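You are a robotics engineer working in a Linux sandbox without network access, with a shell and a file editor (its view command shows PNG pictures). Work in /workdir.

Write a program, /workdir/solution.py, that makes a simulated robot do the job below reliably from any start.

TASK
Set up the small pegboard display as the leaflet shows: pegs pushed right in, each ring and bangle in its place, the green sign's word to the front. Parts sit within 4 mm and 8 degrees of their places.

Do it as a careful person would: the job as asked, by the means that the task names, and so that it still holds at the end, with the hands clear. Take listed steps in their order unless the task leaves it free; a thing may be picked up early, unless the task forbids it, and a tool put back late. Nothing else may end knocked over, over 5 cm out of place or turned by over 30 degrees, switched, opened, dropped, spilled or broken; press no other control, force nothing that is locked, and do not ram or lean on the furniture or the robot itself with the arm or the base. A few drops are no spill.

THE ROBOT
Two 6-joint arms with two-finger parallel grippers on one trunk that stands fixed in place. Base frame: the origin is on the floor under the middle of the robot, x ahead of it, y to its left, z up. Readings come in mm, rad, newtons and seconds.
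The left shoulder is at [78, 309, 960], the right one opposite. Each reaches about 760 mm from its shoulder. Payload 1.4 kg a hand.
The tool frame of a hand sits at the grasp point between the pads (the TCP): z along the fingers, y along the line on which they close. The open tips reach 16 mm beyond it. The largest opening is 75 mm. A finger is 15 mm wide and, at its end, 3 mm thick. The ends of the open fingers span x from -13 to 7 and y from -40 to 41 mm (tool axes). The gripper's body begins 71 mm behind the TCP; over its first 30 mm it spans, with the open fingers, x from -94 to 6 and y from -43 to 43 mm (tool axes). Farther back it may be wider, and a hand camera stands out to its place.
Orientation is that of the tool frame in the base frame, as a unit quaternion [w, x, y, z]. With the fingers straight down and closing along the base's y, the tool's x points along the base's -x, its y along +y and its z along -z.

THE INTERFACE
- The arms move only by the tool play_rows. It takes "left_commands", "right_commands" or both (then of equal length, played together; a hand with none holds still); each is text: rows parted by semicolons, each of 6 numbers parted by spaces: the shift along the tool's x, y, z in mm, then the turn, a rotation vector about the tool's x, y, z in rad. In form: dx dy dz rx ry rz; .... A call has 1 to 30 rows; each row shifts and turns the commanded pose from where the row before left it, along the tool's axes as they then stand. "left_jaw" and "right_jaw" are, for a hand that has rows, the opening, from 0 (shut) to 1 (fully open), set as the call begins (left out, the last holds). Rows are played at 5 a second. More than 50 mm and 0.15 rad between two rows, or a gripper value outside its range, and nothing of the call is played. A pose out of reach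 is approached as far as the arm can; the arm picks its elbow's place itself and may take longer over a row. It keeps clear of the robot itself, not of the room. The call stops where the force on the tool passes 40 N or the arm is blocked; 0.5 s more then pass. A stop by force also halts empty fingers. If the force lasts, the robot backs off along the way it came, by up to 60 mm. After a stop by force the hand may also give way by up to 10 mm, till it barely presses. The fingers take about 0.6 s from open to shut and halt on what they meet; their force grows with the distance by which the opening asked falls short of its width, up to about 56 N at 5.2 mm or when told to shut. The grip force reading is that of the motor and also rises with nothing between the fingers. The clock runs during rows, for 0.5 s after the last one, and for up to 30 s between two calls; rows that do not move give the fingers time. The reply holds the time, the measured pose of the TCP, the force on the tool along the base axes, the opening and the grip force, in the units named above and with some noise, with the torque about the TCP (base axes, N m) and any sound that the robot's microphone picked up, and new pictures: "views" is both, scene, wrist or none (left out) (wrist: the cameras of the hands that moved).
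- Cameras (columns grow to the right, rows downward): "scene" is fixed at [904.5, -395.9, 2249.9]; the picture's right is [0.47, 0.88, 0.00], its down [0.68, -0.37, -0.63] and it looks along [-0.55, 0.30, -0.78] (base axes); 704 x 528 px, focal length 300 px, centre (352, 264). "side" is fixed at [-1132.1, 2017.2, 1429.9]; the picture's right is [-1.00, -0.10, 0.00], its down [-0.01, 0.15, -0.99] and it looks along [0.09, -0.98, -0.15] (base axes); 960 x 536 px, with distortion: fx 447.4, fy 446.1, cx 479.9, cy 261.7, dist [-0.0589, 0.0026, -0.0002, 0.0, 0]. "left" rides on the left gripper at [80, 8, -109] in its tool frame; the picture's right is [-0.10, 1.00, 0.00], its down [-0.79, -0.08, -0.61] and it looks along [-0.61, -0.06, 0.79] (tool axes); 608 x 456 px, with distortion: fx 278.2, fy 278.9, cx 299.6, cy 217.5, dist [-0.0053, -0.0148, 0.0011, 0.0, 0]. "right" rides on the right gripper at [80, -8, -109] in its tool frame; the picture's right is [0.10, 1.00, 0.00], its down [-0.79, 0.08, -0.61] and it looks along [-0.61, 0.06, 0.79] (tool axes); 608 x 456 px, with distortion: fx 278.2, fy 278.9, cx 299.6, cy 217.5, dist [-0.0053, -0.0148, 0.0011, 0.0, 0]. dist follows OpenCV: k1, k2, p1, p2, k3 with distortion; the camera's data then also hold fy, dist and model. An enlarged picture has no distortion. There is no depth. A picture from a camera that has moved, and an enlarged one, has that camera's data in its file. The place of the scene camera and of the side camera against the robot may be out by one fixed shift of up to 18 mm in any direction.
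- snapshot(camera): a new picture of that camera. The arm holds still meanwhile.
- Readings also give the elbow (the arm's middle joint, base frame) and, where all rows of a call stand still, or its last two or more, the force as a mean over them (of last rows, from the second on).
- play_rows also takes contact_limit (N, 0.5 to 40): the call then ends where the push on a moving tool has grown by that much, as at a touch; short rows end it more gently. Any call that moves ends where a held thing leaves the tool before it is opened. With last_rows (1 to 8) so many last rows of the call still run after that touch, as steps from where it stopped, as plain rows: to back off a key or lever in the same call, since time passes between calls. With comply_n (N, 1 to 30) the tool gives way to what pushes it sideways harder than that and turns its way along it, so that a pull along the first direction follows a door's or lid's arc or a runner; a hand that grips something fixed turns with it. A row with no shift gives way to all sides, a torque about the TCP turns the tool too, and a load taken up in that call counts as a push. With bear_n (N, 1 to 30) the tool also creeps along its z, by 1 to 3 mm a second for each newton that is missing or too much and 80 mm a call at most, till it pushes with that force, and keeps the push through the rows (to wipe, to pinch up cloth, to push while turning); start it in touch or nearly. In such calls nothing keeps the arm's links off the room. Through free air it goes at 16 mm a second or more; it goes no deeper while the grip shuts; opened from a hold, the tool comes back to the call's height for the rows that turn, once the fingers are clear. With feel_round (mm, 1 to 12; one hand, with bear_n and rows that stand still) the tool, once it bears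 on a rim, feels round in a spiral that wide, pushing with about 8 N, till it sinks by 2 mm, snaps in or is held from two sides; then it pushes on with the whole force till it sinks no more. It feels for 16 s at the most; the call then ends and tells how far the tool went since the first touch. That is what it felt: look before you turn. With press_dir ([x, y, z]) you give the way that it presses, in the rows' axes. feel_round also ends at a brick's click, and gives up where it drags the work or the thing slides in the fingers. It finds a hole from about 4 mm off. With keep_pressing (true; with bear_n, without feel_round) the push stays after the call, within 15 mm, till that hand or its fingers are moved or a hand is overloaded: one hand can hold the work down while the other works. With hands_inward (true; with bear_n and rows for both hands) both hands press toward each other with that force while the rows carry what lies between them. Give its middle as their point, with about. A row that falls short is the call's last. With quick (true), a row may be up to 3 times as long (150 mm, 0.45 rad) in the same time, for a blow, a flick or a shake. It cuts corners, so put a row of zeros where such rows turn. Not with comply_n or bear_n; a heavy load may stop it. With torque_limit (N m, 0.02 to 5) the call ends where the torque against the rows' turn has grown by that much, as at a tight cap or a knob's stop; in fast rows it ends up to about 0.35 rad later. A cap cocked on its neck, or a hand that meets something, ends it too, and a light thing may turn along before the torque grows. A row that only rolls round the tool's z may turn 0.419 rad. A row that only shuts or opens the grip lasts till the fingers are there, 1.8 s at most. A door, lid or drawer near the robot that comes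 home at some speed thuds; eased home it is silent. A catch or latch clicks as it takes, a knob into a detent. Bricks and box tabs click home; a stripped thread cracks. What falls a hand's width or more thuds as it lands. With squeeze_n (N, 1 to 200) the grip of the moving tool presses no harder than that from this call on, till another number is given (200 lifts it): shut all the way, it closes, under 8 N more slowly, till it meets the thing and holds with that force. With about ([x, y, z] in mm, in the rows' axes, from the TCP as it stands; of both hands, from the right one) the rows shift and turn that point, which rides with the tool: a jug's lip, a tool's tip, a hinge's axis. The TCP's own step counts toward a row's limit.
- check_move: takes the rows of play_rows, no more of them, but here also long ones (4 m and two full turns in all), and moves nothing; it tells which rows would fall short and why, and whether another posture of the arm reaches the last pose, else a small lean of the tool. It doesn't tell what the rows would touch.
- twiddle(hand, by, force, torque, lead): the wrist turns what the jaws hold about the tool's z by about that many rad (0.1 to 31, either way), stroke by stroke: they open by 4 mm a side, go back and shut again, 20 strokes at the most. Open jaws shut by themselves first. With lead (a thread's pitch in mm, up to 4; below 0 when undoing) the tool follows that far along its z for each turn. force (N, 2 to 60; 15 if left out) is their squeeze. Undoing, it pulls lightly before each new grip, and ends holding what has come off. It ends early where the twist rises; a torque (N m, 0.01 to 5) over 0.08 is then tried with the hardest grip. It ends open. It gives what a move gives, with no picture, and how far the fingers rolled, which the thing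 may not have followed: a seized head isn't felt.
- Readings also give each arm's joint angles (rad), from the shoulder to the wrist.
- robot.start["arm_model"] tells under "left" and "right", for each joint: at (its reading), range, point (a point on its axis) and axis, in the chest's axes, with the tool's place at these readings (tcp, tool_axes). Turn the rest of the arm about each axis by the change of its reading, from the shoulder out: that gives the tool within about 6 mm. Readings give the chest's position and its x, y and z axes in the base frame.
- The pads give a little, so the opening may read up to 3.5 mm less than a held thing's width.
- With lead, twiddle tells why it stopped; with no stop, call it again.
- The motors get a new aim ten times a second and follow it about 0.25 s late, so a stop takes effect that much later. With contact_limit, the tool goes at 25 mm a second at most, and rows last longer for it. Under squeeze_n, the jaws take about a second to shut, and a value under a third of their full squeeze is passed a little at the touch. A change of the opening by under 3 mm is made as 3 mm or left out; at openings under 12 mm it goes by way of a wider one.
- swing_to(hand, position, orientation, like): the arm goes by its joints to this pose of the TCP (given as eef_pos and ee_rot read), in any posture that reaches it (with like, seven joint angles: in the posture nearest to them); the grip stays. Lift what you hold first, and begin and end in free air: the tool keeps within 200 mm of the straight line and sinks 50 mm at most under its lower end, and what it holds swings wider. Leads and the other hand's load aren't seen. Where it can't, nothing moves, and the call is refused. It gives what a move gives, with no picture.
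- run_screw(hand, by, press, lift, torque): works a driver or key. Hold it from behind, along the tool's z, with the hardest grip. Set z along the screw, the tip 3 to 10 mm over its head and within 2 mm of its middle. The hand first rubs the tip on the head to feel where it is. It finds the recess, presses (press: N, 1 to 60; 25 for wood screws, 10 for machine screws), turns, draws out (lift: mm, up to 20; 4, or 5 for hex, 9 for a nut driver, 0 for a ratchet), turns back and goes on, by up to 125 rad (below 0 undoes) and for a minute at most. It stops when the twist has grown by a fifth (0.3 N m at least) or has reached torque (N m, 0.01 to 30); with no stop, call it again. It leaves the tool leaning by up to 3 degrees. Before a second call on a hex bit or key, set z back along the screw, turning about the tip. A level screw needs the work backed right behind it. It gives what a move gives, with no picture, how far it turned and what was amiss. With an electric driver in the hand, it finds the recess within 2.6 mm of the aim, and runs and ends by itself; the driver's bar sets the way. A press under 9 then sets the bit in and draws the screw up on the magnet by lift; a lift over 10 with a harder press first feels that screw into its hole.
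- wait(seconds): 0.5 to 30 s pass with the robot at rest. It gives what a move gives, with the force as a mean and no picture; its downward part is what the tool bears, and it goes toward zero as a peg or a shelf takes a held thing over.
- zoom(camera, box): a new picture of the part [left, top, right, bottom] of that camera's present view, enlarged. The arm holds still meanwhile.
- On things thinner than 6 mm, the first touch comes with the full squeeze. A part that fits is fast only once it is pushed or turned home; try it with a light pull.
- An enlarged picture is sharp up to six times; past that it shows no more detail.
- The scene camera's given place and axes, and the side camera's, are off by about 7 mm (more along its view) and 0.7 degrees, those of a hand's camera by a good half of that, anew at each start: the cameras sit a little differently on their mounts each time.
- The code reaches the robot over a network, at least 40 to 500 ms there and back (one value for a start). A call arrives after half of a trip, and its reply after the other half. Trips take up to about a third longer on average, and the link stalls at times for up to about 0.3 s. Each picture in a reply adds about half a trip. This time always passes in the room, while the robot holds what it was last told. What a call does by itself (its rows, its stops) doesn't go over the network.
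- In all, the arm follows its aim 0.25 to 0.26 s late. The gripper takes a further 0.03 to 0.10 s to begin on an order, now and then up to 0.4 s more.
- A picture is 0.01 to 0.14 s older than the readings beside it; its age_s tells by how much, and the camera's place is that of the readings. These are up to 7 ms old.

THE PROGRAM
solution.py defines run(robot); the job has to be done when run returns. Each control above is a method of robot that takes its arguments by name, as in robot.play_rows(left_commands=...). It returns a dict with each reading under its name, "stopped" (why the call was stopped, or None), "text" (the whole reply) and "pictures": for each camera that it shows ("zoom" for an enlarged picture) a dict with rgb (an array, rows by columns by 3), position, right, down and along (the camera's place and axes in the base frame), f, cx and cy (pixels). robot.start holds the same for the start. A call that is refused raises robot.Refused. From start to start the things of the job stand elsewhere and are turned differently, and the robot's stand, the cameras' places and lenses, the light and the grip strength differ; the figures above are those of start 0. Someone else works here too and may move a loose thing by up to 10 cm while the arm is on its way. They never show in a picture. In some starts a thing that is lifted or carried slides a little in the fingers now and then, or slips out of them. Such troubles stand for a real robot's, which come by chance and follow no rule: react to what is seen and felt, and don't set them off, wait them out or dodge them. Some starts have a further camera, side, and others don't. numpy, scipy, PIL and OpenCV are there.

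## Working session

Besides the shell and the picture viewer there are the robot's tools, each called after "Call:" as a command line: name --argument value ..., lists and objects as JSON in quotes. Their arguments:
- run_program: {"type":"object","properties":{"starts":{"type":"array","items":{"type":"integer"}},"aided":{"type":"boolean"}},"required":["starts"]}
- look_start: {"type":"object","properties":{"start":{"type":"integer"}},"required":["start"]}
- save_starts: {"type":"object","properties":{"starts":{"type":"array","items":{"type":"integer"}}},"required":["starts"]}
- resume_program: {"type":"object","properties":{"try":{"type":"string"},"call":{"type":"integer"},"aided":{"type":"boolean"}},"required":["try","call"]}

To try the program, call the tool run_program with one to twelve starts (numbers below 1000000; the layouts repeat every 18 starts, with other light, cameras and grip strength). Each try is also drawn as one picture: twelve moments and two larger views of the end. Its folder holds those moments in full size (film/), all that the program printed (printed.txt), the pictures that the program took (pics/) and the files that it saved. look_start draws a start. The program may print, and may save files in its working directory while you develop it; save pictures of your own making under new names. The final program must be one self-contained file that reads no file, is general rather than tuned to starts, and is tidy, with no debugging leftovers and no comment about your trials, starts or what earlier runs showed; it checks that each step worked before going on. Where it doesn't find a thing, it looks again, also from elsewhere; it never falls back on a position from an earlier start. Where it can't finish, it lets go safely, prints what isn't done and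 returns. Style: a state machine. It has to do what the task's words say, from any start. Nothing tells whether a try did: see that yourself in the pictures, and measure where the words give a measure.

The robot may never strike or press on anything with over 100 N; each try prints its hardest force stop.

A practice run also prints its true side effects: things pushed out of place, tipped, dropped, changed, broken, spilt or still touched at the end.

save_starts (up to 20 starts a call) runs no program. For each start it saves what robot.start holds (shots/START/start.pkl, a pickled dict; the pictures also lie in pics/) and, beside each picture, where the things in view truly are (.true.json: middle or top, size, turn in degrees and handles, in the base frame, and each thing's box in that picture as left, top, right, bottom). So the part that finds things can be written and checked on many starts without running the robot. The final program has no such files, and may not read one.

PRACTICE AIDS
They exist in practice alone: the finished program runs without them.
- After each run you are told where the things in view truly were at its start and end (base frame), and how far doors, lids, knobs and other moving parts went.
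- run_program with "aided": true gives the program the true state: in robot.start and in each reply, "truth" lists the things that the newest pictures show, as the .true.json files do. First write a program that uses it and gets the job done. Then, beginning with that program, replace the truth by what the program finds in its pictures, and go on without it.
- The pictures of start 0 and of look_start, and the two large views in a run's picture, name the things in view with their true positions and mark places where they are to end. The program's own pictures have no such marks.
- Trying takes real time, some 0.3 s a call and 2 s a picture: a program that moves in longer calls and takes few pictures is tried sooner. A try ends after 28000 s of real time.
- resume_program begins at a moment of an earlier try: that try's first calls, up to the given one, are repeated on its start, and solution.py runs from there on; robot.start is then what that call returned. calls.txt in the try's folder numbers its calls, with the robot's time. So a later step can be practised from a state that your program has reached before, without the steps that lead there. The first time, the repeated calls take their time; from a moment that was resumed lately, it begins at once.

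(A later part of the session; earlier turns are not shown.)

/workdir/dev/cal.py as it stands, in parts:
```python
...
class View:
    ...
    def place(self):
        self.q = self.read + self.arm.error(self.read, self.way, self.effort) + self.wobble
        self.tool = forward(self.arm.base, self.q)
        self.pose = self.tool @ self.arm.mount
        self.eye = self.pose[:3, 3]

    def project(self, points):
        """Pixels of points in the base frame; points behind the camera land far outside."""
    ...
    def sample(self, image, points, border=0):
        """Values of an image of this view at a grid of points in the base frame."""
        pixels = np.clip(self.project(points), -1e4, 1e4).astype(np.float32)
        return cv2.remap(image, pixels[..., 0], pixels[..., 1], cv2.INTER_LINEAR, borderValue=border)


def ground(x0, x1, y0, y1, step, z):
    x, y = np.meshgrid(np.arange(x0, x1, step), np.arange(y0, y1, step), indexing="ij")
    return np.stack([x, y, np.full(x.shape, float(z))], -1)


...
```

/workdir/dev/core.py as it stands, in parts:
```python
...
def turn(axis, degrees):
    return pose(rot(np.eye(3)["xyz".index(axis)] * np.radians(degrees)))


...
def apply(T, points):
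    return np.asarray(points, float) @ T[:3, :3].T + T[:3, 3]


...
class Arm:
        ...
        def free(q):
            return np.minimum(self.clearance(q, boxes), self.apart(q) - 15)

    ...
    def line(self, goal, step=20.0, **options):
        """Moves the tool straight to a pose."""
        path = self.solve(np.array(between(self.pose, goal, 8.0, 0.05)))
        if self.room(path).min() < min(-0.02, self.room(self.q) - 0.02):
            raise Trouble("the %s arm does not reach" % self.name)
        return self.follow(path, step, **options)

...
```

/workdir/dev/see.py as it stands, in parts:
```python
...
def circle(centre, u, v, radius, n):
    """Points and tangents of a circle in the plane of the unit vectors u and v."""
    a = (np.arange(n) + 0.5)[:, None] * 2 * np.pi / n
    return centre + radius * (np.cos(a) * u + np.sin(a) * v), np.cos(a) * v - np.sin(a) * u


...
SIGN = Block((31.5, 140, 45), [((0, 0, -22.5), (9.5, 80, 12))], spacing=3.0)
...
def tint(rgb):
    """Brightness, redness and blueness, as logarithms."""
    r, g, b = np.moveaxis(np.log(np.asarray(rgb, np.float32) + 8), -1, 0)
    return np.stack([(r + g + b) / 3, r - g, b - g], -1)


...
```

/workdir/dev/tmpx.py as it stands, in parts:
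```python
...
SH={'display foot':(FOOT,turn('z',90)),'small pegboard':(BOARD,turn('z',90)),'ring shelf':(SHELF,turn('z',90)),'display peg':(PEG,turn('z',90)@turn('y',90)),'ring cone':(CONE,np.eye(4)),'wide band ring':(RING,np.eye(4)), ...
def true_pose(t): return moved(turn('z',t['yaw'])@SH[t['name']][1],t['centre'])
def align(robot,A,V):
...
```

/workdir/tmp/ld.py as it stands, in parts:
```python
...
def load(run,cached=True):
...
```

```bash
cd /workdir; for f in dev/rec.py dev/tmplook.py dev/tmpsurvey.py dev/tmpx.py solution.py tmp/ld.py tmp/draw.py tmp/mont.py tmp/ortho.py tmp/exp_insert.py; do echo "#### $f"; cat $f; done; ls -la sv | head -30
```

```text
#### dev/rec.py
"development only: logs calls and saves state"
import pickle, time, io, numpy as np
np.set_printoptions(precision=2,suppress=True,linewidth=200)
class Rec:
    def __init__(s,robot):
        s.robot=robot; s.start=robot.start; s.Refused=robot.Refused; s.log=[]; s.n=0; s.truth=robot.start.get('truth')
    def __getattr__(s,name):
        if name.startswith('__'): raise AttributeError(name)
        f=getattr(s.robot,name)
        def g(**kw):
            s.n+=1; r=f(**kw)
            if r.get('truth'): s.truth=r['truth']
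            s.log.append(dict(n=s.n,name=name,kw=kw,r={k:v for k,v in r.items() if k!='pictures'}))
            return r
        return g
    def save(s): pickle.dump(s.log,open('log.pkl','wb'))
    def mark(s,tag,state):
        class P(pickle.Pickler):
            def persistent_id(self,o): return 'robot' if o is s else None
        with open('mark_%s.pkl'%tag,'wb') as f: P(f).dump((s.n,s.start,state))
        print('MARK',tag,s.n)
    def load(s,path):
        class U(pickle.Unpickler):
            def persistent_load(self,o): return s
        s.n,s.start,state=U(open(path,'rb')).load(); return state
#### dev/tmplook.py
from cal import *
from tmpsurvey import *
import pickle
def setup(robot):
    A={n:Arm(robot,n) for n in('left','right')}; A['left'].other=A['right']; A['right'].other=A['left']
    V=[];S=[]
    a=A['left']; a.follow([a.q-[0,.3,0,0,0,0]])
    a.go(park(a),UNSEEN)
    for n in('right','left'):
        a=A[n]
        for q in SURVEY[n]:
            a.go(q,UNSEEN); a.rest(); a.take(robot.wait(seconds=0.5)); p=robot.snapshot(camera=n)['pictures'][n]
            V.append(View(a,p)); S.append(dict(arm=n,read=a.read,way=a.way,gap=a.gap,pic=p))
        a.go(park(a),UNSEEN)
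    pickle.dump(dict(V=S,start=robot.start),open('survey.pkl','wb'))
    P,N=calibrate(V)
    c={n:(a.offset,a.play,a.flex,a.mount,a.base) for n,a in A.items()}; c.update(w=[v.wobble for v in V],P=P,N=N)
    pickle.dump(c,open('cal.pkl','wb'))
    return A,V
def viewpoint(a,P,az,el,dist,boxes):
    rng=np.random.default_rng(0); best=None; Ts=[];cost=[]
    for k in range(1500):
        d=rng.normal(0,1,3)*[10,8,40]*rng.uniform(0,2.5); u,v=rng.uniform(-.6,.6),rng.uniform(-.6,-.3)
        ray=turn('z',az+d[0])[:3,:3]@turn('y',el+d[1])[:3,:3]@[1,0,0]
        R=Rotation.align_vectors([ray],[unit(np.array([u,v,1]))])[0].as_matrix(); R=rot(ray*rng.uniform(-np.pi,np.pi))@R
        Ts.append(pose(R,P-ray*max(150,dist+d[2]))@inv(a.mount)); cost.append(np.sum((d/[10,6,60])**2)+u*u)
    Q=a.solve(np.array(Ts)); ok=np.where(a.room(Q)>0.03)[0]; ok=ok[(a.clearance(Q[ok],boxes)>20)&(a.apart(Q[ok])>40)] if len(ok) else ok
    if len(ok)==0: return None
    return Q[ok[np.argmin(np.array(cost)[ok])]]
Z=[]
def zoom(a,P,half,tag=''):
    a.rest(); a.take(a.robot.wait(seconds=0.5))
    v=View(a,a.robot.start['pictures'][a.name]); u=v.project(P); s=min(227,max(38,half*278/apply(inv(v.pose),P)[2]))
    c=np.clip(u,[s*4/3,s],[608-s*4/3,456-s])
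    p=a.robot.zoom(camera=a.name,box=[int(x) for x in np.r_[c-[s*4/3,s],c+[s*4/3,s]].clip(0)])['pictures']['zoom']
    Z.append(dict(arm=a.name,read=a.read,way=a.way,gap=a.gap,pic=p,tag=tag)); pickle.dump(Z,open('zooms.pkl','wb'))
    cv2.imwrite('z%02d_%s.png'%(len(Z)-1,tag),p['rgb'][...,::-1])
    return View(a,p)
def tpose(t): return moved(turn('z',t['yaw']),t['centre'])
#### dev/tmpsurvey.py
from core import *
SURVEY = {
    "right": [[-0.34, -0.23, 2.52, 0.54, 0.75, 1.67], [0.59, 0.58, 1.29, 0.74, 1.14, 1.46],
              [1.01, 0.34, 1.33, 1.12, 1.49, 0.37], [0.29, 0.54, 1.17, 1.2, 1.81, -0.19],
              [0.88, 0.69, 0.84, 1.11, 1.96, -1.36], [0.56, 0.32, 1.38, 1.26, 2.06, -1.69],
              [1.35, -0.16, 2.02, 1.26, 2.31, -1.6], [1.34, -0.8, 2.34, 0.92, 2.13, -1.59],
              [1.1, 0.21, 2.22, 0.79, 2.3, -1.15], [1.24, 0.33, 2.3, -0.3, 2.42, -1.72],
              [0.72, 0.09, 2.54, -0.3, 2.03, -1.58], [0.4, -0.3, 2.2, 0.6, 1.57, 0.0]],
    "left": [[0.39, -0.24, 2.05, 0.85, 2.32, -1.57], [0.22, 0.09, 1.68, 1.29, 2.26, -1.71],
             [-0.62, 0.72, 0.9, 0.99, 1.86, -1.77], [-0.85, 0.55, 1.0, 1.27, 1.69, 0.12],
             [-0.16, 0.28, 1.16, 1.33, 1.53, 0.3], [-1.4, 0.34, 1.31, 1.33, 1.03, 1.41],
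             [-0.87, 0.57, 1.12, 0.8, 1.27, 1.72], [-1.3, 0.21, 1.67, 1.27, 0.93, 1.53],
             [-1.12, 0.48, 2.11, -0.05, 0.72, 1.59], [-1.4, 0.1, 2.35, -0.2, 1.0, 1.3],
             [-1.32, -0.5, 2.25, 1.13, 0.77, 1.6], [-0.7, -0.5, 2.0, 0.9, 1.57, 0.0]]}
def zone(x0,x1,y0,y1,z1): return (shift((x0+x1)/2,(y0+y1)/2,(700+z1)/2),np.array([(x1-x0)/2,(y1-y0)/2,(z1-700)/2]))
UNSEEN=[zone(130,1200,-1000,1000,800),zone(200,830,150,500,990),zone(570,1200,-1000,1000,980)]
def park(a): return np.array([0.6*a.sign,-0.6,1.9,1.2,np.pi/2,0])
#### dev/tmpx.py
import sys; sys.path.insert(0,'/workdir/tmp')
from rec import *
from tmplook import *
from see import *
from draw import draw,sheet
def snap(a):
    a.rest(); a.take(a.robot.wait(seconds=0.5)); return View(a,a.robot.snapshot(camera=a.name)['pictures'][a.name])
def close(a,P,half):
    a.rest(); a.take(a.robot.wait(seconds=0.5))
    v=View(a,a.robot.start['pictures'][a.name]); u=v.project(P); s=min(227,max(38,half*278/apply(inv(v.pose),P)[2]))
    c=np.clip(u,[s*4/3,s],[608-s*4/3,456-s])
    return View(a,a.robot.zoom(camera=a.name,box=[int(x) for x in np.r_[c-[s*4/3,s],c+[s*4/3,s]].clip(0)])['pictures']['zoom'])
NO=[0]
def show(v,items,tag):
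    cv2.imwrite('v%02d_%s.png'%(NO[0],tag),draw(v,items)); NO[0]+=1
def extra(r): return [x for x in r['text'].split('\n') if not x.startswith(('clock','left','right','chest','head'))]
def tru(robot,n,k=0): return [t for t in robot.truth if t['name']==n][k]
def desc(T): return '%s yaw %.2f up %s'%(T[:3,3],yaw_of(T),T[:3,2]*57.3)
def centred(G,T,normal):
    "pose in the tool frame of a flat thing squeezed between the pads"
    H=inv(G)@T; n=H[:3,normal]*np.sign(H[1,normal]); R=rot(np.cross(n,[0,1,0])); H=pose(R)@H
    H[1,3]=0; return H
def about(p,T): return pose(p=p)@T@pose(p=-np.array(p,float))
SH={'display foot':(FOOT,turn('z',90)),'small pegboard':(BOARD,turn('z',90)),'ring shelf':(SHELF,turn('z',90)),'display peg':(PEG,turn('z',90)@turn('y',90)),'ring cone':(CONE,np.eye(4)),'wide band ring':(RING,np.eye(4)),'resin bangle':(BANGLE,np.eye(4))}
def true_pose(t): return moved(turn('z',t['yaw'])@SH[t['name']][1],t['centre'])
def align(robot,A,V):
    "practice only: puts the calibrated frame onto the true one"
    def shove(L):
        for a in A.values(): a.base=L@a.base
        for v in V: v.place()
    t=tru(robot,'display foot'); T=true_pose(t)
    f=max([fit(FOOT,None,moved(T,[x,y,0]),V,(10,10,5,1,1,3),14) for x in(-10,10) for y in(-10,10)],key=lambda f:f.support); shove(T@inv(f.pose))
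    src=[];dst=[]
    for t in robot.truth:
        f=fit(SH[t['name']][0],None,true_pose(t),V,(5,5,5,2,2,2),5)
        if f.support>.6: src.append(f.pose[:3,3]); dst.append(np.array(t['centre'])+[0,0,.5*(t['name'] in('ring shelf','wide band ring','small pegboard'))])
    src=np.array(src);dst=np.array(dst); R=Rotation.align_vectors(dst-dst.mean(0),src-src.mean(0))[0].as_matrix(); L=pose(R,dst.mean(0)-R@src.mean(0)); shove(L)
    print('aligned',len(src),np.std(apply(L,src)-dst,0))
#### solution.py
import sys,re; sys.path.insert(0,'/workdir/dev')
from tmpx import *
def run(robot):
    robot=Rec(robot)
    A={n:Arm(robot,n) for n in('left','right')}; A['left'].other=A['right']; A['right'].other=A['left']
    S=[]; T={}
    a=A['left']; a.follow([a.q-[0,.3,0,0,0,0]])
    a.go(park(a),UNSEEN)
    for n in('right','left'):
        a=A[n]
        for q in SURVEY[n]:
            a.go(q,UNSEEN); a.send(list(a.spaced([a.aim(a.read)],10.))+[a.aim(a.read)]*2,views='wrist'); p=a.reply['pictures'][n]
            S.append(dict(arm=n,read=a.read,way=a.way,gap=a.gap,pic=p,truth=robot.truth))
        if n=='right': a.go(park(a),UNSEEN)
    pickle.dump(dict(V=S,start=robot.start),open('survey.pkl','wb'))
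#### tmp/ld.py
import sys,pickle,time; sys.path.insert(0,'/workdir/dev')
from cal import *
np.set_printoptions(precision=2,suppress=True,linewidth=200)
def load(run,cached=True):
    import os
    D=pickle.load(open(run+'/survey.pkl','rb'))
    class R: start=D['start']
    A={n:Arm(R,n) for n in('left','right')}; A['left'].other=A['right']; A['right'].other=A['left']
    V=[]
    for v in D['V']:
        a=A[v['arm']]; a.read,a.way,a.gap=v['read'],v['way'],v['gap']; V.append(View(a,v['pic']))
    if cached and os.path.exists(run+'/cal.pkl'):
        c=pickle.load(open(run+'/cal.pkl','rb'))
        for n,a in A.items(): a.offset,a.play,a.flex,a.mount,a.base=c[n]
        for v,w in zip(V,c['w']): v.wobble=w; v.place()
        return A,V,D,c['P'],c['N']
    P,N=calibrate(V)
    c={n:(a.offset,a.play,a.flex,a.mount,a.base) for n,a in A.items()}; c.update(w=[v.wobble for v in V],P=P,N=N)
    pickle.dump(c,open(run+'/cal.pkl','wb'))
    return A,V,D,P,N
if __name__=='__main__':
  for run in sys.argv[1:]:
    t=time.time(); A,V,D,P,N=load(run,False); print(run,round(time.time()-t),len(P),N)
    for n,a in A.items():
        m0=Arm(a.robot,n).mount; d=inv(m0)@a.mount
        print(' ',n,np.degrees(a.offset),'play',a.play*1000,'flex',a.flex*1000,'mount',a.mount[:3,3]-m0[:3,3],np.degrees(log(d[:3,:3])),'base',(inv(a.stand)@a.base)[:3,3],np.degrees(log(a.base[:3,:3])),'\n    wob',np.std([v.wobble for v in V if v.arm is a],0)*1000)
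    h,e=np.histogram(P[:,2],np.arange(730,790,2)); print(' ',dict(zip(e.tolist(),h.tolist())))
#### tmp/draw.py
from rect import *
from see import *
def draw(v,items,crop=None,scale=1,boxes=()):
    im=v.rgb[...,::-1].copy(); off=np.zeros(2)
    if crop is not None:
        c=v.project(crop[0]); h=crop[1]*v.f[0]/np.linalg.norm(np.array(crop[0])-v.eye); scale=228/h; off=c-[h*4/3,h]
    im=cv2.warpAffine(im,np.array([[scale,0,-off[0]*scale],[0,scale,-off[1]*scale]]),(608,456),flags=cv2.INTER_CUBIC)
    for sh,T in items:
        p,px,n,b=outline(sh,T,v,boxes)
        for u,bb in zip((px-off)*scale,b): cv2.circle(im,(int(u[0]*8),int(u[1]*8)),8,(0,0,255) if bb else (0,255,0),-1,cv2.LINE_AA,3)
    return im
def sheet(ims,cols=3,out='m.png',s=1):
    ims=list(ims)+[0*ims[0]]*(-len(ims)%cols)
    im=np.vstack([np.hstack(ims[i:i+cols]) for i in range(0,len(ims),cols)]); cv2.imwrite(out,cv2.resize(im,None,fx=s,fy=s,interpolation=cv2.INTER_AREA))
def P(x,y,z,yaw=0): return moved(turn('z',yaw),[x,y,z])
#### tmp/mont.py
import sys,cv2,numpy as np
def mont(files,out,cols=3,scale=1.0):
    ims=[cv2.imread(f) for f in files]
    h=max(i.shape[0] for i in ims); w=max(i.shape[1] for i in ims)
    rows=(len(ims)+cols-1)//cols
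    M=np.zeros((rows*h,cols*w,3),np.uint8)
    for k,i in enumerate(ims):
        i=i.copy()
        cv2.putText(i,files[k][-28:],(4,14),0,0.45,(0,255,255),1)
        M[k//cols*h:k//cols*h+i.shape[0],k%cols*w:k%cols*w+i.shape[1]]=i
    if scale!=1: M=cv2.resize(M,None,fx=scale,fy=scale,interpolation=cv2.INTER_AREA if scale<1 else cv2.INTER_CUBIC)
    cv2.imwrite(out,M)
if __name__=='__main__':
    mont(sys.argv[4:],sys.argv[1],int(sys.argv[2]),float(sys.argv[3]))
#### tmp/ortho.py
from ld import *
import json
run=sys.argv[1]; z=float(sys.argv[2]); A,V,D,P,N=load(run)
x0,x1,y0,y1=150,830,-450,450
g=ground(x0,x1,y0,y1,0.7,z); acc=[];W=[]
for v in V:
    im=v.sample(v.rgb,g).astype(np.float32); d=np.linalg.norm(g-v.eye,axis=-1); st=(v.eye[2]-z)/d
    w=(v.sample(v.free(5),g)>250)*st**12/d**2
    acc.append(im*w[...,None]);W.append(w)
im=(np.sum(acc,0)/(np.sum(W,0)[...,None]+1e-30)).astype(np.uint8)[...,::-1].copy()
def px(p): return (int(round((p[1]-y0)/0.7*8)),int(round((p[0]-x0)/0.7*8)))
for t in D['start']['truth']:
    c=np.array(t['centre']); s=t['size']
    if t['name'] in('resin bangle','wide band ring','ring cone'): cv2.circle(im,px(c),int(s[0]/2/.7*8),(0,255,0),1,cv2.LINE_AA,3)
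    else:
        if t['name']=='display peg': s=[18,78]
        R=turn('z',t['yaw'])[:3,:3]; pts=[px(c+R@[a*s[0]/2,b*s[1]/2,0]) for a,b in((1,1),(1,-1),(-1,-1),(-1,1))]
        cv2.polylines(im,[np.array(pts)],True,(0,255,0),1,cv2.LINE_AA,3)
cv2.imwrite('m.png',im[::-1,::-1])
#### tmp/exp_insert.py
import sys,re; sys.path.insert(0,'/workdir/dev')
from tmpx import *
def run(robot):
  robot=Rec(robot); A,V,F,H0,H=robot.load('/workdir/runs/022_start11/mark_hover.pkl'); a=A['left']; r=A['right']
  try:
    F=moved(turn('z',yaw_of(F)),[F[0,3],F[1,3],757.3]); vx=np.array([-9,130,-117.5]); corner=np.array([8.25-9.3,130.7,17]); tip=apply(H,vx)
    def at(d,al,be): return F@pose(p=corner+d)@turn('x',-al)@turn('y',-be)@pose(p=-vx)@inv(H)
    def rep(tag):
        T=inv(F)@a.pose@H; t=tru(robot,'small pegboard'); f=tru(robot,'display foot')
        print(tag,apply(T,vx)-corner,np.degrees(log(T[:3,:3])),'F',a.force,'lag',(a.lag*1000).round(0),t['centre'],t['tilt'],t['foot_top_z'],f['centre'],extra(a.reply))
    G=at([4,-5,8],3,10); a.line(G); print(a.settle(G,tip,1.5,100)); rep('hover')
    a.line(at([4,-5,-8],3,10),step=3,learn=0); rep('down')
    a.forces['press']=(tip,F[:3,:3]@[-1.5,1.5,-1.5]); a.send(a.spaced([a.aim(a.to_read(a.solve(at([0,0,-8],3,10))))],3)); rep('side')
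    for d,al,be in((-9,3,7),(-11,3,4),(-13,3,2),(-14,3,0),(-15,2,0),(-17,1,0),(-22,0,0),(-30,0,0)):
        a.send(a.spaced([a.aim(a.to_read(a.solve(at([0,0,d],al,be))))],4)); rep((d,al,be))
    a.forces['press']=(tip,np.array([0,0,0.])); a.send(a.spaced([a.aim(a.to_read(a.solve(at([0,0,-40],0,0))))],4)); rep('end')
    a.forces={'press':(np.zeros(3),np.array([0,0,-15.]))}; a.rest(); rep('press')
    a.forces={}; a.rest(); rep('free'); show(close(r,apply(F,[8,-40,50]),130),[],'in')
    robot.mark('in',(A,V,F,H))
  finally:
    robot.save()
total 8
drwxr-xr-x 2 agent agent 4096 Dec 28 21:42 .
drwxr-xr-x 9 agent agent 4096 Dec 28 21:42 ..
lrwxrwxrwx 1 agent agent   18 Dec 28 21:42 0 -> ../runs/011_start0
lrwxrwxrwx 1 agent agent   19 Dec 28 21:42 1 -> ../runs/031_start19
lrwxrwxrwx 1 agent agent   19 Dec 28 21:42 10 -> ../runs/011_start10
lrwxrwxrwx 1 agent agent   19 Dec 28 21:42 11 -> ../runs/022_start11
lrwxrwxrwx 1 agent agent   19 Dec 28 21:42 12 -> ../runs/031_start30
lrwxrwxrwx 1 agent agent   19 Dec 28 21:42 13 -> ../runs/031_start31
lrwxrwxrwx 1 agent agent   19 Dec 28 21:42 14 -> ../runs/031_start32
lrwxrwxrwx 1 agent agent   19 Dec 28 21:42 15 -> ../runs/031_start33
lrwxrwxrwx 1 agent agent   19 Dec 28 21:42 16 -> ../runs/032_start34
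lrwxrwxrwx 1 agent agent   19 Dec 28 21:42 17 -> ../runs/032_start35
lrwxrwxrwx 1 agent agent   19 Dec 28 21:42 2 -> ../runs/032_start20
lrwxrwxrwx 1 agent agent   19 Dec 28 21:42 3 -> ../runs/012_start21
lrwxrwxrwx 1 agent agent   19 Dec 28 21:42 4 -> ../runs/031_start22
lrwxrwxrwx 1 agent agent   19 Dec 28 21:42 5 -> ../runs/031_start23
lrwxrwxrwx 1 agent agent   19 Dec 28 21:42 6 -> ../runs/031_start24
lrwxrwxrwx 1 agent agent   19 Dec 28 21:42 7 -> ../runs/032_start25
lrwxrwxrwx 1 agent agent   18 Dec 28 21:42 8 -> ../runs/014_start8
lrwxrwxrwx 1 agent agent   19 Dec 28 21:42 9 -> ../runs/031_start27
```

View /workdir/start0/pics/000_scene.png

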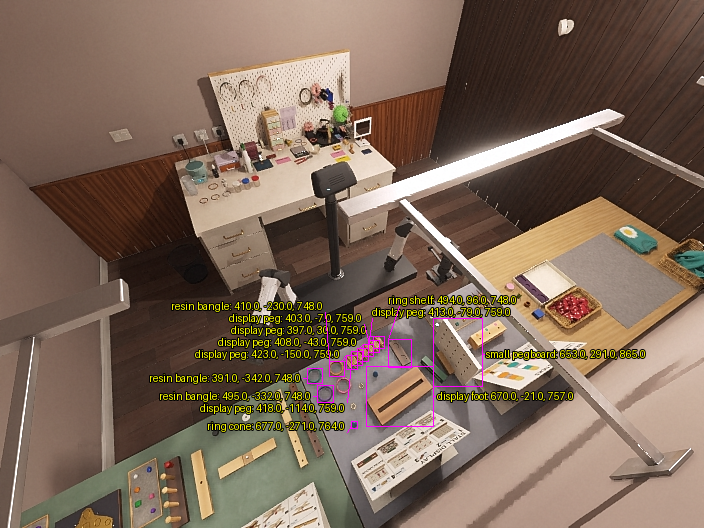

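```bash
cd /workdir/tmp; cat rect.py; python ortho.py ../sv/9 750; cp m.png o9.png; python ortho.py ../sv/17 750; cp m.png o17.png; ls ../sv/9/ | head; ls ../pics | head -30
```

```text
from ld import *
def zooms(run):
    A,V,D,P,N=load(run); out={}
    for i,z in enumerate(pickle.load(open(run+'/zooms.pkl','rb'))):
        a=A[z['arm']]; a.read,a.way,a.gap=z['read'],z['way'],z['gap']; out[z['tag']+('' if z['tag'] not in out else str(i))]=View(a,z['pic'])
    return out,V,D
def rect(v,o,ex,ey,w,h,W=640,H=420,step=10):
    s=max(w/W,h/H); u,t=np.meshgrid((np.arange(W)-W/2)*s,(H/2-np.arange(H))*s)
    im=v.sample(v.rgb,np.array(o)+u[...,None]*np.array(ex)+t[...,None]*np.array(ey))[...,::-1].copy()
    im=(255*(im/255.)**0.7).astype(np.uint8)
    for k in range(-40,41):
        x=int(round(W/2+k*step/s)); y=int(round(H/2-k*step/s)); ov=im.copy()
        cv2.line(ov,(x,0),(x,H),(0,255,255)); cv2.line(ov,(0,y),(W,y),(0,255,255)); im=cv2.addWeighted(ov,.3,im,.7,0)
        if k%2==0: cv2.putText(im,str(k*step),(x+1,10),0,.35,(255,255,255)); cv2.putText(im,str(k*step),(0,y-1),0,.35,(255,255,255))
    return im
def ax(deg): return np.array([np.cos(np.radians(deg)),np.sin(np.radians(deg)),0])
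if __name__=='__main__':
    Z,V,D=zooms('../runs/012_start21'); Y,_,_=zooms('../runs/013_start21')
    ims=[rect(Z['foot'],[584,124,774],ax(-89),ax(1),320,150),
     rect(Z['peg'],[398,55,759],ax(-14),ax(76),90,50,step=5),
     rect(Y['shelf'],[393,280,757],ax(-2),ax(88),150,60,step=5),
     rect(Y['shelfside'],[393,255,748],ax(-2),UP,150,40,step=5),
     rect(Y['sign'],[575,350,785],ax(0),ax(90),170,60,step=5),
     rect(Z['cone'],[650,-69,764],ax(-80),UP,60,60,step=5),
     rect(Z['ring'],[562,-120,749],ax(0),ax(90),34,34,step=2),
     rect(Z['bangle'],[363,-186,756],ax(0),ax(90),90,90,step=5),
     rect(Z['foot2'],[584,240,774],ax(-89),ax(1),120,80,step=5)]
    cv2.imwrite('m.png',np.vstack([np.hstack(ims[i:i+3]) for i in(0,3,6)]))
cal.pkl
calls.txt
film
film.png
pics
printed.txt
solution.py
survey.pkl
```

View /workdir/tmp/o9.png

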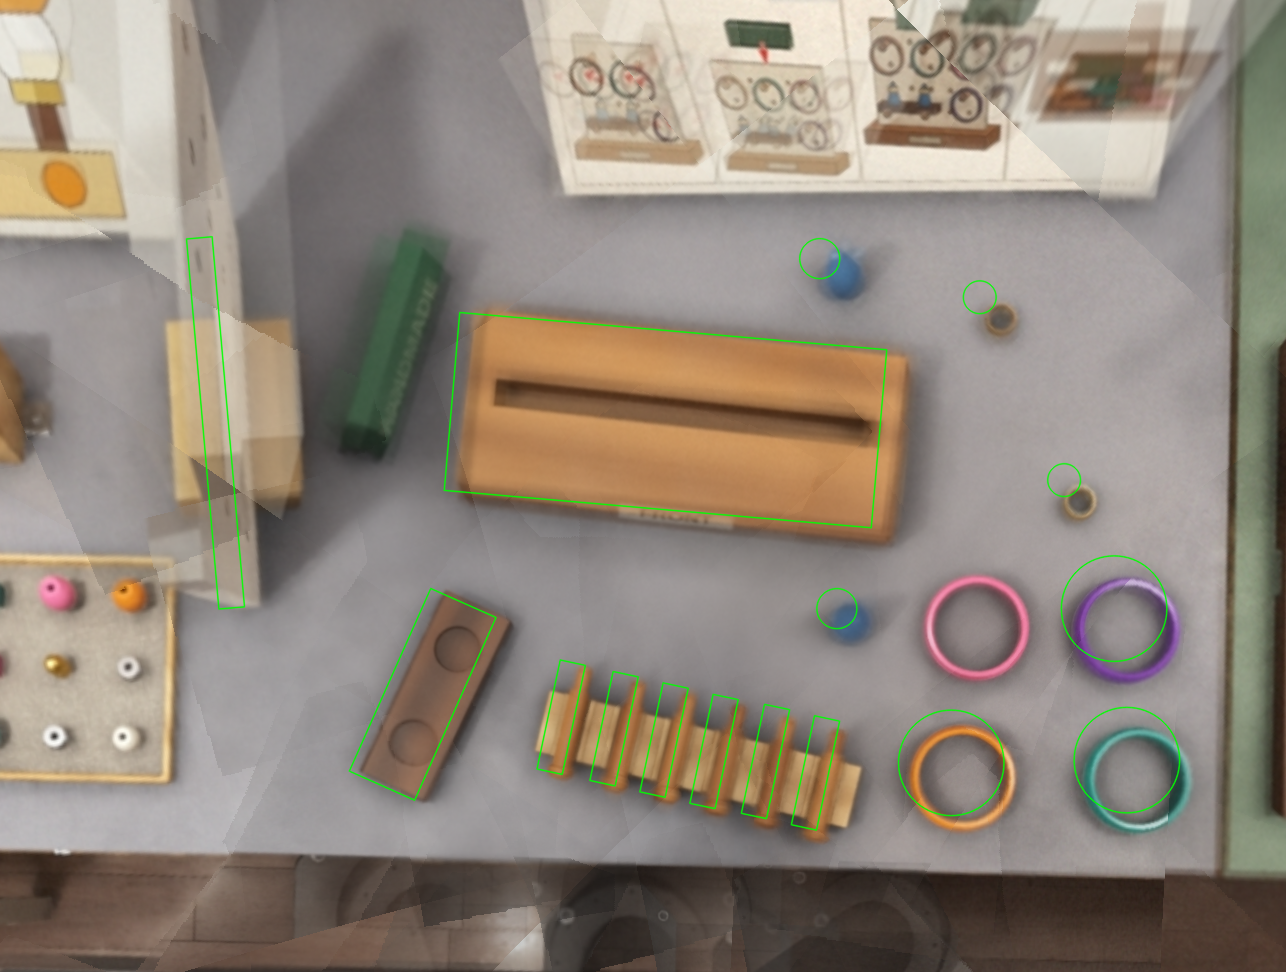

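```bash
cd /workdir/tmp; cat > tr.py <<'EOF'
"offline: truth of a layout, merged from all sources; surveys aligned to the truth"
import sys,json,glob,os; sys.path.insert(0,'/workdir/dev')
from ld import *
from tmpx import *
SH['header sign']=(SIGN,turn('z',90))
def truth(L):
    out=[]
    src=[json.load(open(f))['things'] for f in sorted(glob.glob('/workdir/shots/%d/pics/*.true.json'%L))]
    D=pickle.load(open('/workdir/sv/%d/survey.pkl'%L,'rb'))
    src=[D['start'].get('truth') or []]+[v.get('truth') or [] for v in D['V']]+src
    for s in src:
        for t in s:
            if t['name'] in SH and 'centre' in t and not any(o['name']==t['name'] and np.linalg.norm(np.array(o['centre'])-t['centre'])<15 for o in out): out.append(t)
    return out
def aligned(L):
    A,V,D,P,N=load('/workdir/sv/%d'%L); tt=truth(L); f='/workdir/tmp/al%d.pkl'%L
    b0=A['left'].base.copy()
    if not os.path.exists(f):
        class R: truth=[t for t in tt if t['name']!='header sign']
        align(R,A,V); M=A['left'].base@inv(b0); pickle.dump(M,open(f,'wb'))
    else:
        M=pickle.load(open(f,'rb'))
        for a in A.values(): a.base=M@a.base
        for v in V: v.place()
    return A,V,tt,apply(M,P),M
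if __name__=='__main__':
    for L in map(int,sys.argv[1:]):
        t=time.time(); A,V,tt,P,M=aligned(L)
        print(L,len(tt),apply(M,[500,0,750])-[500,0,750],np.degrees(log(M[:3,:3])),[(t['centre'],t['yaw'],t['size']) for t in tt if t['name']=='header sign'],round(time.time()-t))
EOF
(python tr.py 0 1 2 3 4 5 6 7 8 > c1.txt 2>&1 &) ; python tr.py 9 10 11 12 13 14 15 16 17 > c2.txt 2>&1; sleep 20; cat c1.txt c2.txt
```

```text
aligned 16 [0.52 0.42 0.5 ]
0 16 [14.66  4.34  2.32] [ 0.01 -0.6   0.9 ] [] 4
aligned 16 [0.39 0.38 0.44]
1 16 [10.55  8.96  5.37] [ 0.22 -0.85  0.94] [] 4
aligned 16 [0.33 0.27 0.46]
2 16 [ 6.71 -4.68  3.9 ] [ 0.02 -0.68 -0.51] [] 4
aligned 16 [0.41 0.46 0.35]
3 16 [4.45 2.17 3.7 ] [ 0.12 -0.69  0.11] [] 4
aligned 17 [0.53 0.7  0.61]
4 17 [ 5.74 -2.61  7.27] [ 0.07 -0.96 -0.31] [] 4
aligned 16 [0.43 0.43 0.48]
5 16 [3.11 4.57 9.21] [-0.04 -1.13  1.34] [] 4
aligned 16 [0.35 0.29 0.49]
6 16 [7.55 8.01 1.96] [ 0.07 -0.65  1.07] [] 3
aligned 16 [0.4  0.3  0.47]
7 16 [1.59 6.62 6.16] [ 0.02 -0.92  0.82] [] 4
aligned 16 [0.28 0.41 0.47]
8 16 [-11.06   9.36   5.64] [ 0.34 -0.61  0.79] [] 4
aligned 17 [0.45 0.42 0.53]
9 17 [ 6.07 12.92  5.23] [ 0.09 -0.76  1.44] [] 4
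aligned 16 [0.6  0.43 0.52]
10 16 [ 0.72 -7.71  8.13] [ 0.03 -1.08 -0.78] [] 4
aligned 16 [0.54 0.35 0.4 ]
11 16 [11.59 10.81  4.62] [ 0.21 -0.83  1.66] [] 4
aligned 17 [0.27 0.43 0.41]
12 17 [13.9  -4.85  2.92] [ 0.11 -0.84 -0.77] [] 4
aligned 17 [0.5  0.28 0.5 ]
13 17 [-0.3  -9.75  4.77] [ 0.04 -0.8  -1.26] [] 4
aligned 16 [0.36 0.45 0.56]
14 16 [-1.48  8.61  8.07] [ 0.22 -1.04  0.73] [] 4
aligned 16 [0.49 0.44 0.56]
15 16 [20.21 -8.59  3.37] [ 0.11 -0.66 -1.32] [] 4
aligned 16 [0.42 0.4  0.43]
16 16 [9.21 5.73 7.63] [ 0.04 -1.26  0.95] [] 3
aligned 17 [0.71 0.44 0.57]
17 17 [1.05 8.07 6.09] [ 0.02 -0.69  1.23] [] 4
```

```bash
cd /workdir/tmp; cat > col.py <<'EOF'
from tr import *
def surf(name):
    if name=='display foot': return np.array([(x,y,17) for x in(-50,-30,-15,35,50) for y in range(-130,131,20)],float)
    if name=='small pegboard': return np.array([(s*9,y,z) for s in(-1,1) for y in(-112,-68,-22,22,68,112) for z in(-30,15,60,105)],float)
    if name=='ring shelf': return np.array([(x,y,8.5) for x in(-20,0,20) for y in(-62,-8,0,8,62)],float)
    if name=='display peg': return np.array([(0,0,z) for z in range(-34,20,4)],float)
    if name=='ring cone': return np.array([(0,0,z) for z in range(-18,12,3)],float)
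    a=np.arange(16)*np.pi/8
    if name=='wide band ring': return np.c_[10.2*np.cos(a),10.2*np.sin(a),0*a+1]
    if name=='resin bangle': return np.c_[34*np.cos(a),34*np.sin(a),0*a+2]
out={}
for L in range(18):
    A,V,tt,P,M=aligned(L); g=ground(220,700,-350,250,6,740); G=[]
    for v in V:
        ok=v.sample(v.free(10),g)>250; t=tint(v.sample(v.rgb,g))[ok]; m=np.median(t,0)
        for k in range(4): m=np.median(t[np.linalg.norm(t[:,1:]-m[1:],axis=1)<.08],0)
        G.append(m)
    G=np.array(G); print(L,'R',G[:12].mean(0),G[:12].std(0),'L',G[12:].mean(0),G[12:].std(0))
    for t in tt:
        T=true_pose(t); p=apply(T,surf(t['name'])); S=[]
        for i,v in enumerate(V):
            u=v.project(p); ok=np.all((u>2)&(u<v.size-3),1)
            if t['name']=='small pegboard': ok&=(surf(t['name'])[:,0]*apply(inv(T),v.eye)[0]>9*60)
            ok[ok]=v.free(8)[tuple(u[ok].astype(int).T[::-1])]>0
            if ok.any(): S.append(tint(v.sample(v.rgb,p[ok][None]))[0]-np.median(G[:12] if i<12 else G[12:],0))
        out.setdefault(t['name'],[]).append((L,np.vstack(S)))
pickle.dump(out,open('col.pkl','wb'))
EOF
python col.py; python -c "import matplotlib; print(matplotlib.__version__)"
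```

```text
0 R [ 4.93  0.08 -0.06] [0.07 0.   0.  ] L [ 4.83  0.08 -0.05] [0.29 0.05 0.04]
1 R [ 5.03  0.03 -0.03] [0.08 0.   0.  ] L [ 5.14  0.04 -0.03] [0.07 0.   0.  ]
2 R [4.92 0.03 0.  ] [0.11 0.   0.  ] L [ 4.94  0.03 -0.04] [0.08 0.   0.  ]
3 R [ 5.03  0.07 -0.05] [0.07 0.05 0.09] L [ 5.1   0.09 -0.07] [0.2  0.04 0.06]
4 R [4.95 0.03 0.02] [0.15 0.05 0.06] L [4.9  0.04 0.01] [0.09 0.03 0.03]
5 R [ 4.78  0.15 -0.02] [0.29 0.11 0.09] L [ 4.82  0.11 -0.02] [0.15 0.05 0.05]
6 R [5.19 0.07 0.05] [0.07 0.   0.  ] L [5.15 0.02 0.05] [0.11 0.   0.02]
7 R [5.14 0.03 0.02] [0.1 0.  0. ] L [5.01 0.05 0.02] [0.08 0.   0.  ]
8 R [ 5.14  0.09 -0.03] [0.1  0.01 0.  ] L [ 5.15  0.12 -0.04] [0.08 0.01 0.  ]
9 R [ 4.99  0.05 -0.03] [0.14 0.01 0.06] L [5.03 0.01 0.02] [0.09 0.   0.  ]
10 R [ 4.93  0.06 -0.01] [0.23 0.06 0.05] L [ 5.    0.09 -0.  ] [0.27 0.06 0.04]
11 R [5.2  0.03 0.  ] [0.05 0.03 0.04] L [5.17 0.03 0.03] [0.08 0.   0.  ]
12 R [4.78 0.   0.03] [0.06 0.   0.  ] L [5.07 0.01 0.01] [0.07 0.   0.  ]
13 R [ 4.95  0.12 -0.02] [0.32 0.09 0.08] L [5.07 0.06 0.02] [0.07 0.   0.  ]
14 R [5.08 0.07 0.01] [0.06 0.   0.  ] L [ 5.02  0.07 -0.03] [0.06 0.   0.  ]
15 R [5.14 0.04 0.03] [0.05 0.   0.  ] L [5.27 0.02 0.01] [0.05 0.   0.  ]
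16 R [ 5.06  0.06 -0.02] [0.07 0.   0.  ] L [ 5.04  0.03 -0.03] [0.06 0.   0.  ]
17 R [ 5.09  0.04 -0.  ] [0.05 0.   0.  ] L [ 5.09  0.06 -0.01] [0.1 0.  0. ]Traceback (most recent call last):
  File "<string>", line 1, in <module>
    import matplotlib; print(matplotlib.__version__)
    ^^^^^^^^^^^^^^^^^
ModuleNotFoundError: No module named 'matplotlib'
```

```bash
cd /workdir/tmp; cat > col2.py <<'EOF'
import pickle,cv2,numpy as np
np.set_printoptions(precision=2,suppress=True,linewidth=200)
o=pickle.load(open('col.pkl','rb'))
im=np.full((700,1400,3),255,np.uint8)
cols={'display foot':(0,100,255),'small pegboard':(150,150,150),'ring shelf':(0,0,120),'display peg':(0,180,0),'ring cone':(255,0,0),'wide band ring':(0,200,220),'resin bangle':(200,0,200)}
for k in np.arange(-2,2.01,.5):
    cv2.line(im,(int(350+k*200),0),(int(350+k*200),700),(220,220,220)); cv2.line(im,(0,int(350-k*200)),(1400,int(350-k*200)),(220,220,220)); cv2.line(im,(int(1050+k*200),0),(int(1050+k*200),700),(220,220,220))
for n,ls in o.items():
    S=np.vstack([s for _,s in ls]); S=S[np.random.permutation(len(S))[:2500]]
    for b,r,bl in S:
        cv2.circle(im,(int(350+r*200),int(350-bl*200)),1,cols[n],-1)
        if n not in('resin bangle','ring cone'): cv2.circle(im,(int(1050+(r-bl)*100),int(350-b*200)),1,cols[n],-1)
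    if n!='resin bangle': print(n,[np.percentile(S,p,0) for p in(10,50,90)],'\n  per-object medians',np.min([np.median(s,0) for _,s in ls],0),np.max([np.median(s,0) for _,s in ls],0))
    else:
        M=np.array([np.median(s,0) for _,s in ls]); h=np.degrees(np.arctan2(M[:,2],M[:,1]))
        for lo,hi in((-90,-20),(-20,35),(35,100),(100,200)):
            k=[i for i in range(len(M)) if lo<=h[i]<hi or lo<=h[i]+360<hi]; S=np.vstack([ls[i][1] for i in k]); print(len(k),[np.percentile(S,p,0) for p in(10,50,90)],M[k].min(0),M[k].max(0))
cv2.imwrite('m.png',im)
EOF
python col2.py
```

```text
display foot [array([-0.28,  0.24, -0.52], dtype=float32), array([-0.14,  0.29, -0.48], dtype=float32), array([-0.02,  0.34, -0.4 ], dtype=float32)] 
  per-object medians [-0.19  0.25 -0.51] [-0.07  0.32 -0.44]
small pegboard [array([-0.09,  0.06, -0.16], dtype=float32), array([ 0.01,  0.08, -0.14], dtype=float32), array([ 0.09,  0.1 , -0.12], dtype=float32)] 
  per-object medians [-0.07  0.05 -0.16] [ 0.08  0.1  -0.12]
display peg [array([-0.47,  0.25, -0.53], dtype=float32), array([-0.19,  0.33, -0.44], dtype=float32), array([-0.  ,  0.39, -0.37], dtype=float32)] 
  per-object medians [-0.51  0.23 -0.52] [ 0.04  0.37 -0.37]
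ring shelf [array([-0.71,  0.2 , -0.27], dtype=float32), array([-0.44,  0.26, -0.21], dtype=float32), array([-0.23,  0.32, -0.16], dtype=float32)] 
  per-object medians [-0.61  0.2  -0.24] [-0.24  0.31 -0.17]
ring cone [array([-0.58, -0.42,  0.22], dtype=float32), array([-0.32, -0.37,  0.25], dtype=float32), array([-0.16, -0.3 ,  0.27], dtype=float32)] 
  per-object medians [-0.53 -0.42  0.22] [-0.2  -0.32  0.26]
wide band ring [array([-0.73,  0.08, -0.5 ], dtype=float32), array([-0.44,  0.18, -0.33], dtype=float32), array([-0.1 ,  0.26, -0.17], dtype=float32)] 
  per-object medians [-0.6   0.11 -0.42] [-0.29  0.23 -0.26]
18 [array([-0.75,  0.3 , -1.02], dtype=float32), array([-0.35,  0.43, -0.78], dtype=float32), array([-0.06,  0.56, -0.45], dtype=float32)] [-0.67  0.38 -0.89] [-0.19  0.51 -0.62]
5 [array([-0.38,  0.44,  0.17], dtype=float32), array([-0.02,  0.57,  0.23], dtype=float32), array([0.19, 0.72, 0.26], dtype=float32)] [-0.09  0.55  0.22] [0.03 0.6  0.23]
18 [array([-0.78,  0.3 ,  0.51], dtype=float32), array([-0.43,  0.46,  0.73], dtype=float32), array([-0.19,  0.55,  0.85], dtype=float32)] [-0.55  0.4   0.66] [-0.37  0.48  0.76]
18 [array([-0.91, -1.02, -0.08], dtype=float32), array([-0.5 , -0.8 , -0.07], dtype=float32), array([-0.19, -0.49, -0.04], dtype=float32)] [-0.89 -0.88 -0.07] [-0.4  -0.7  -0.06]
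```

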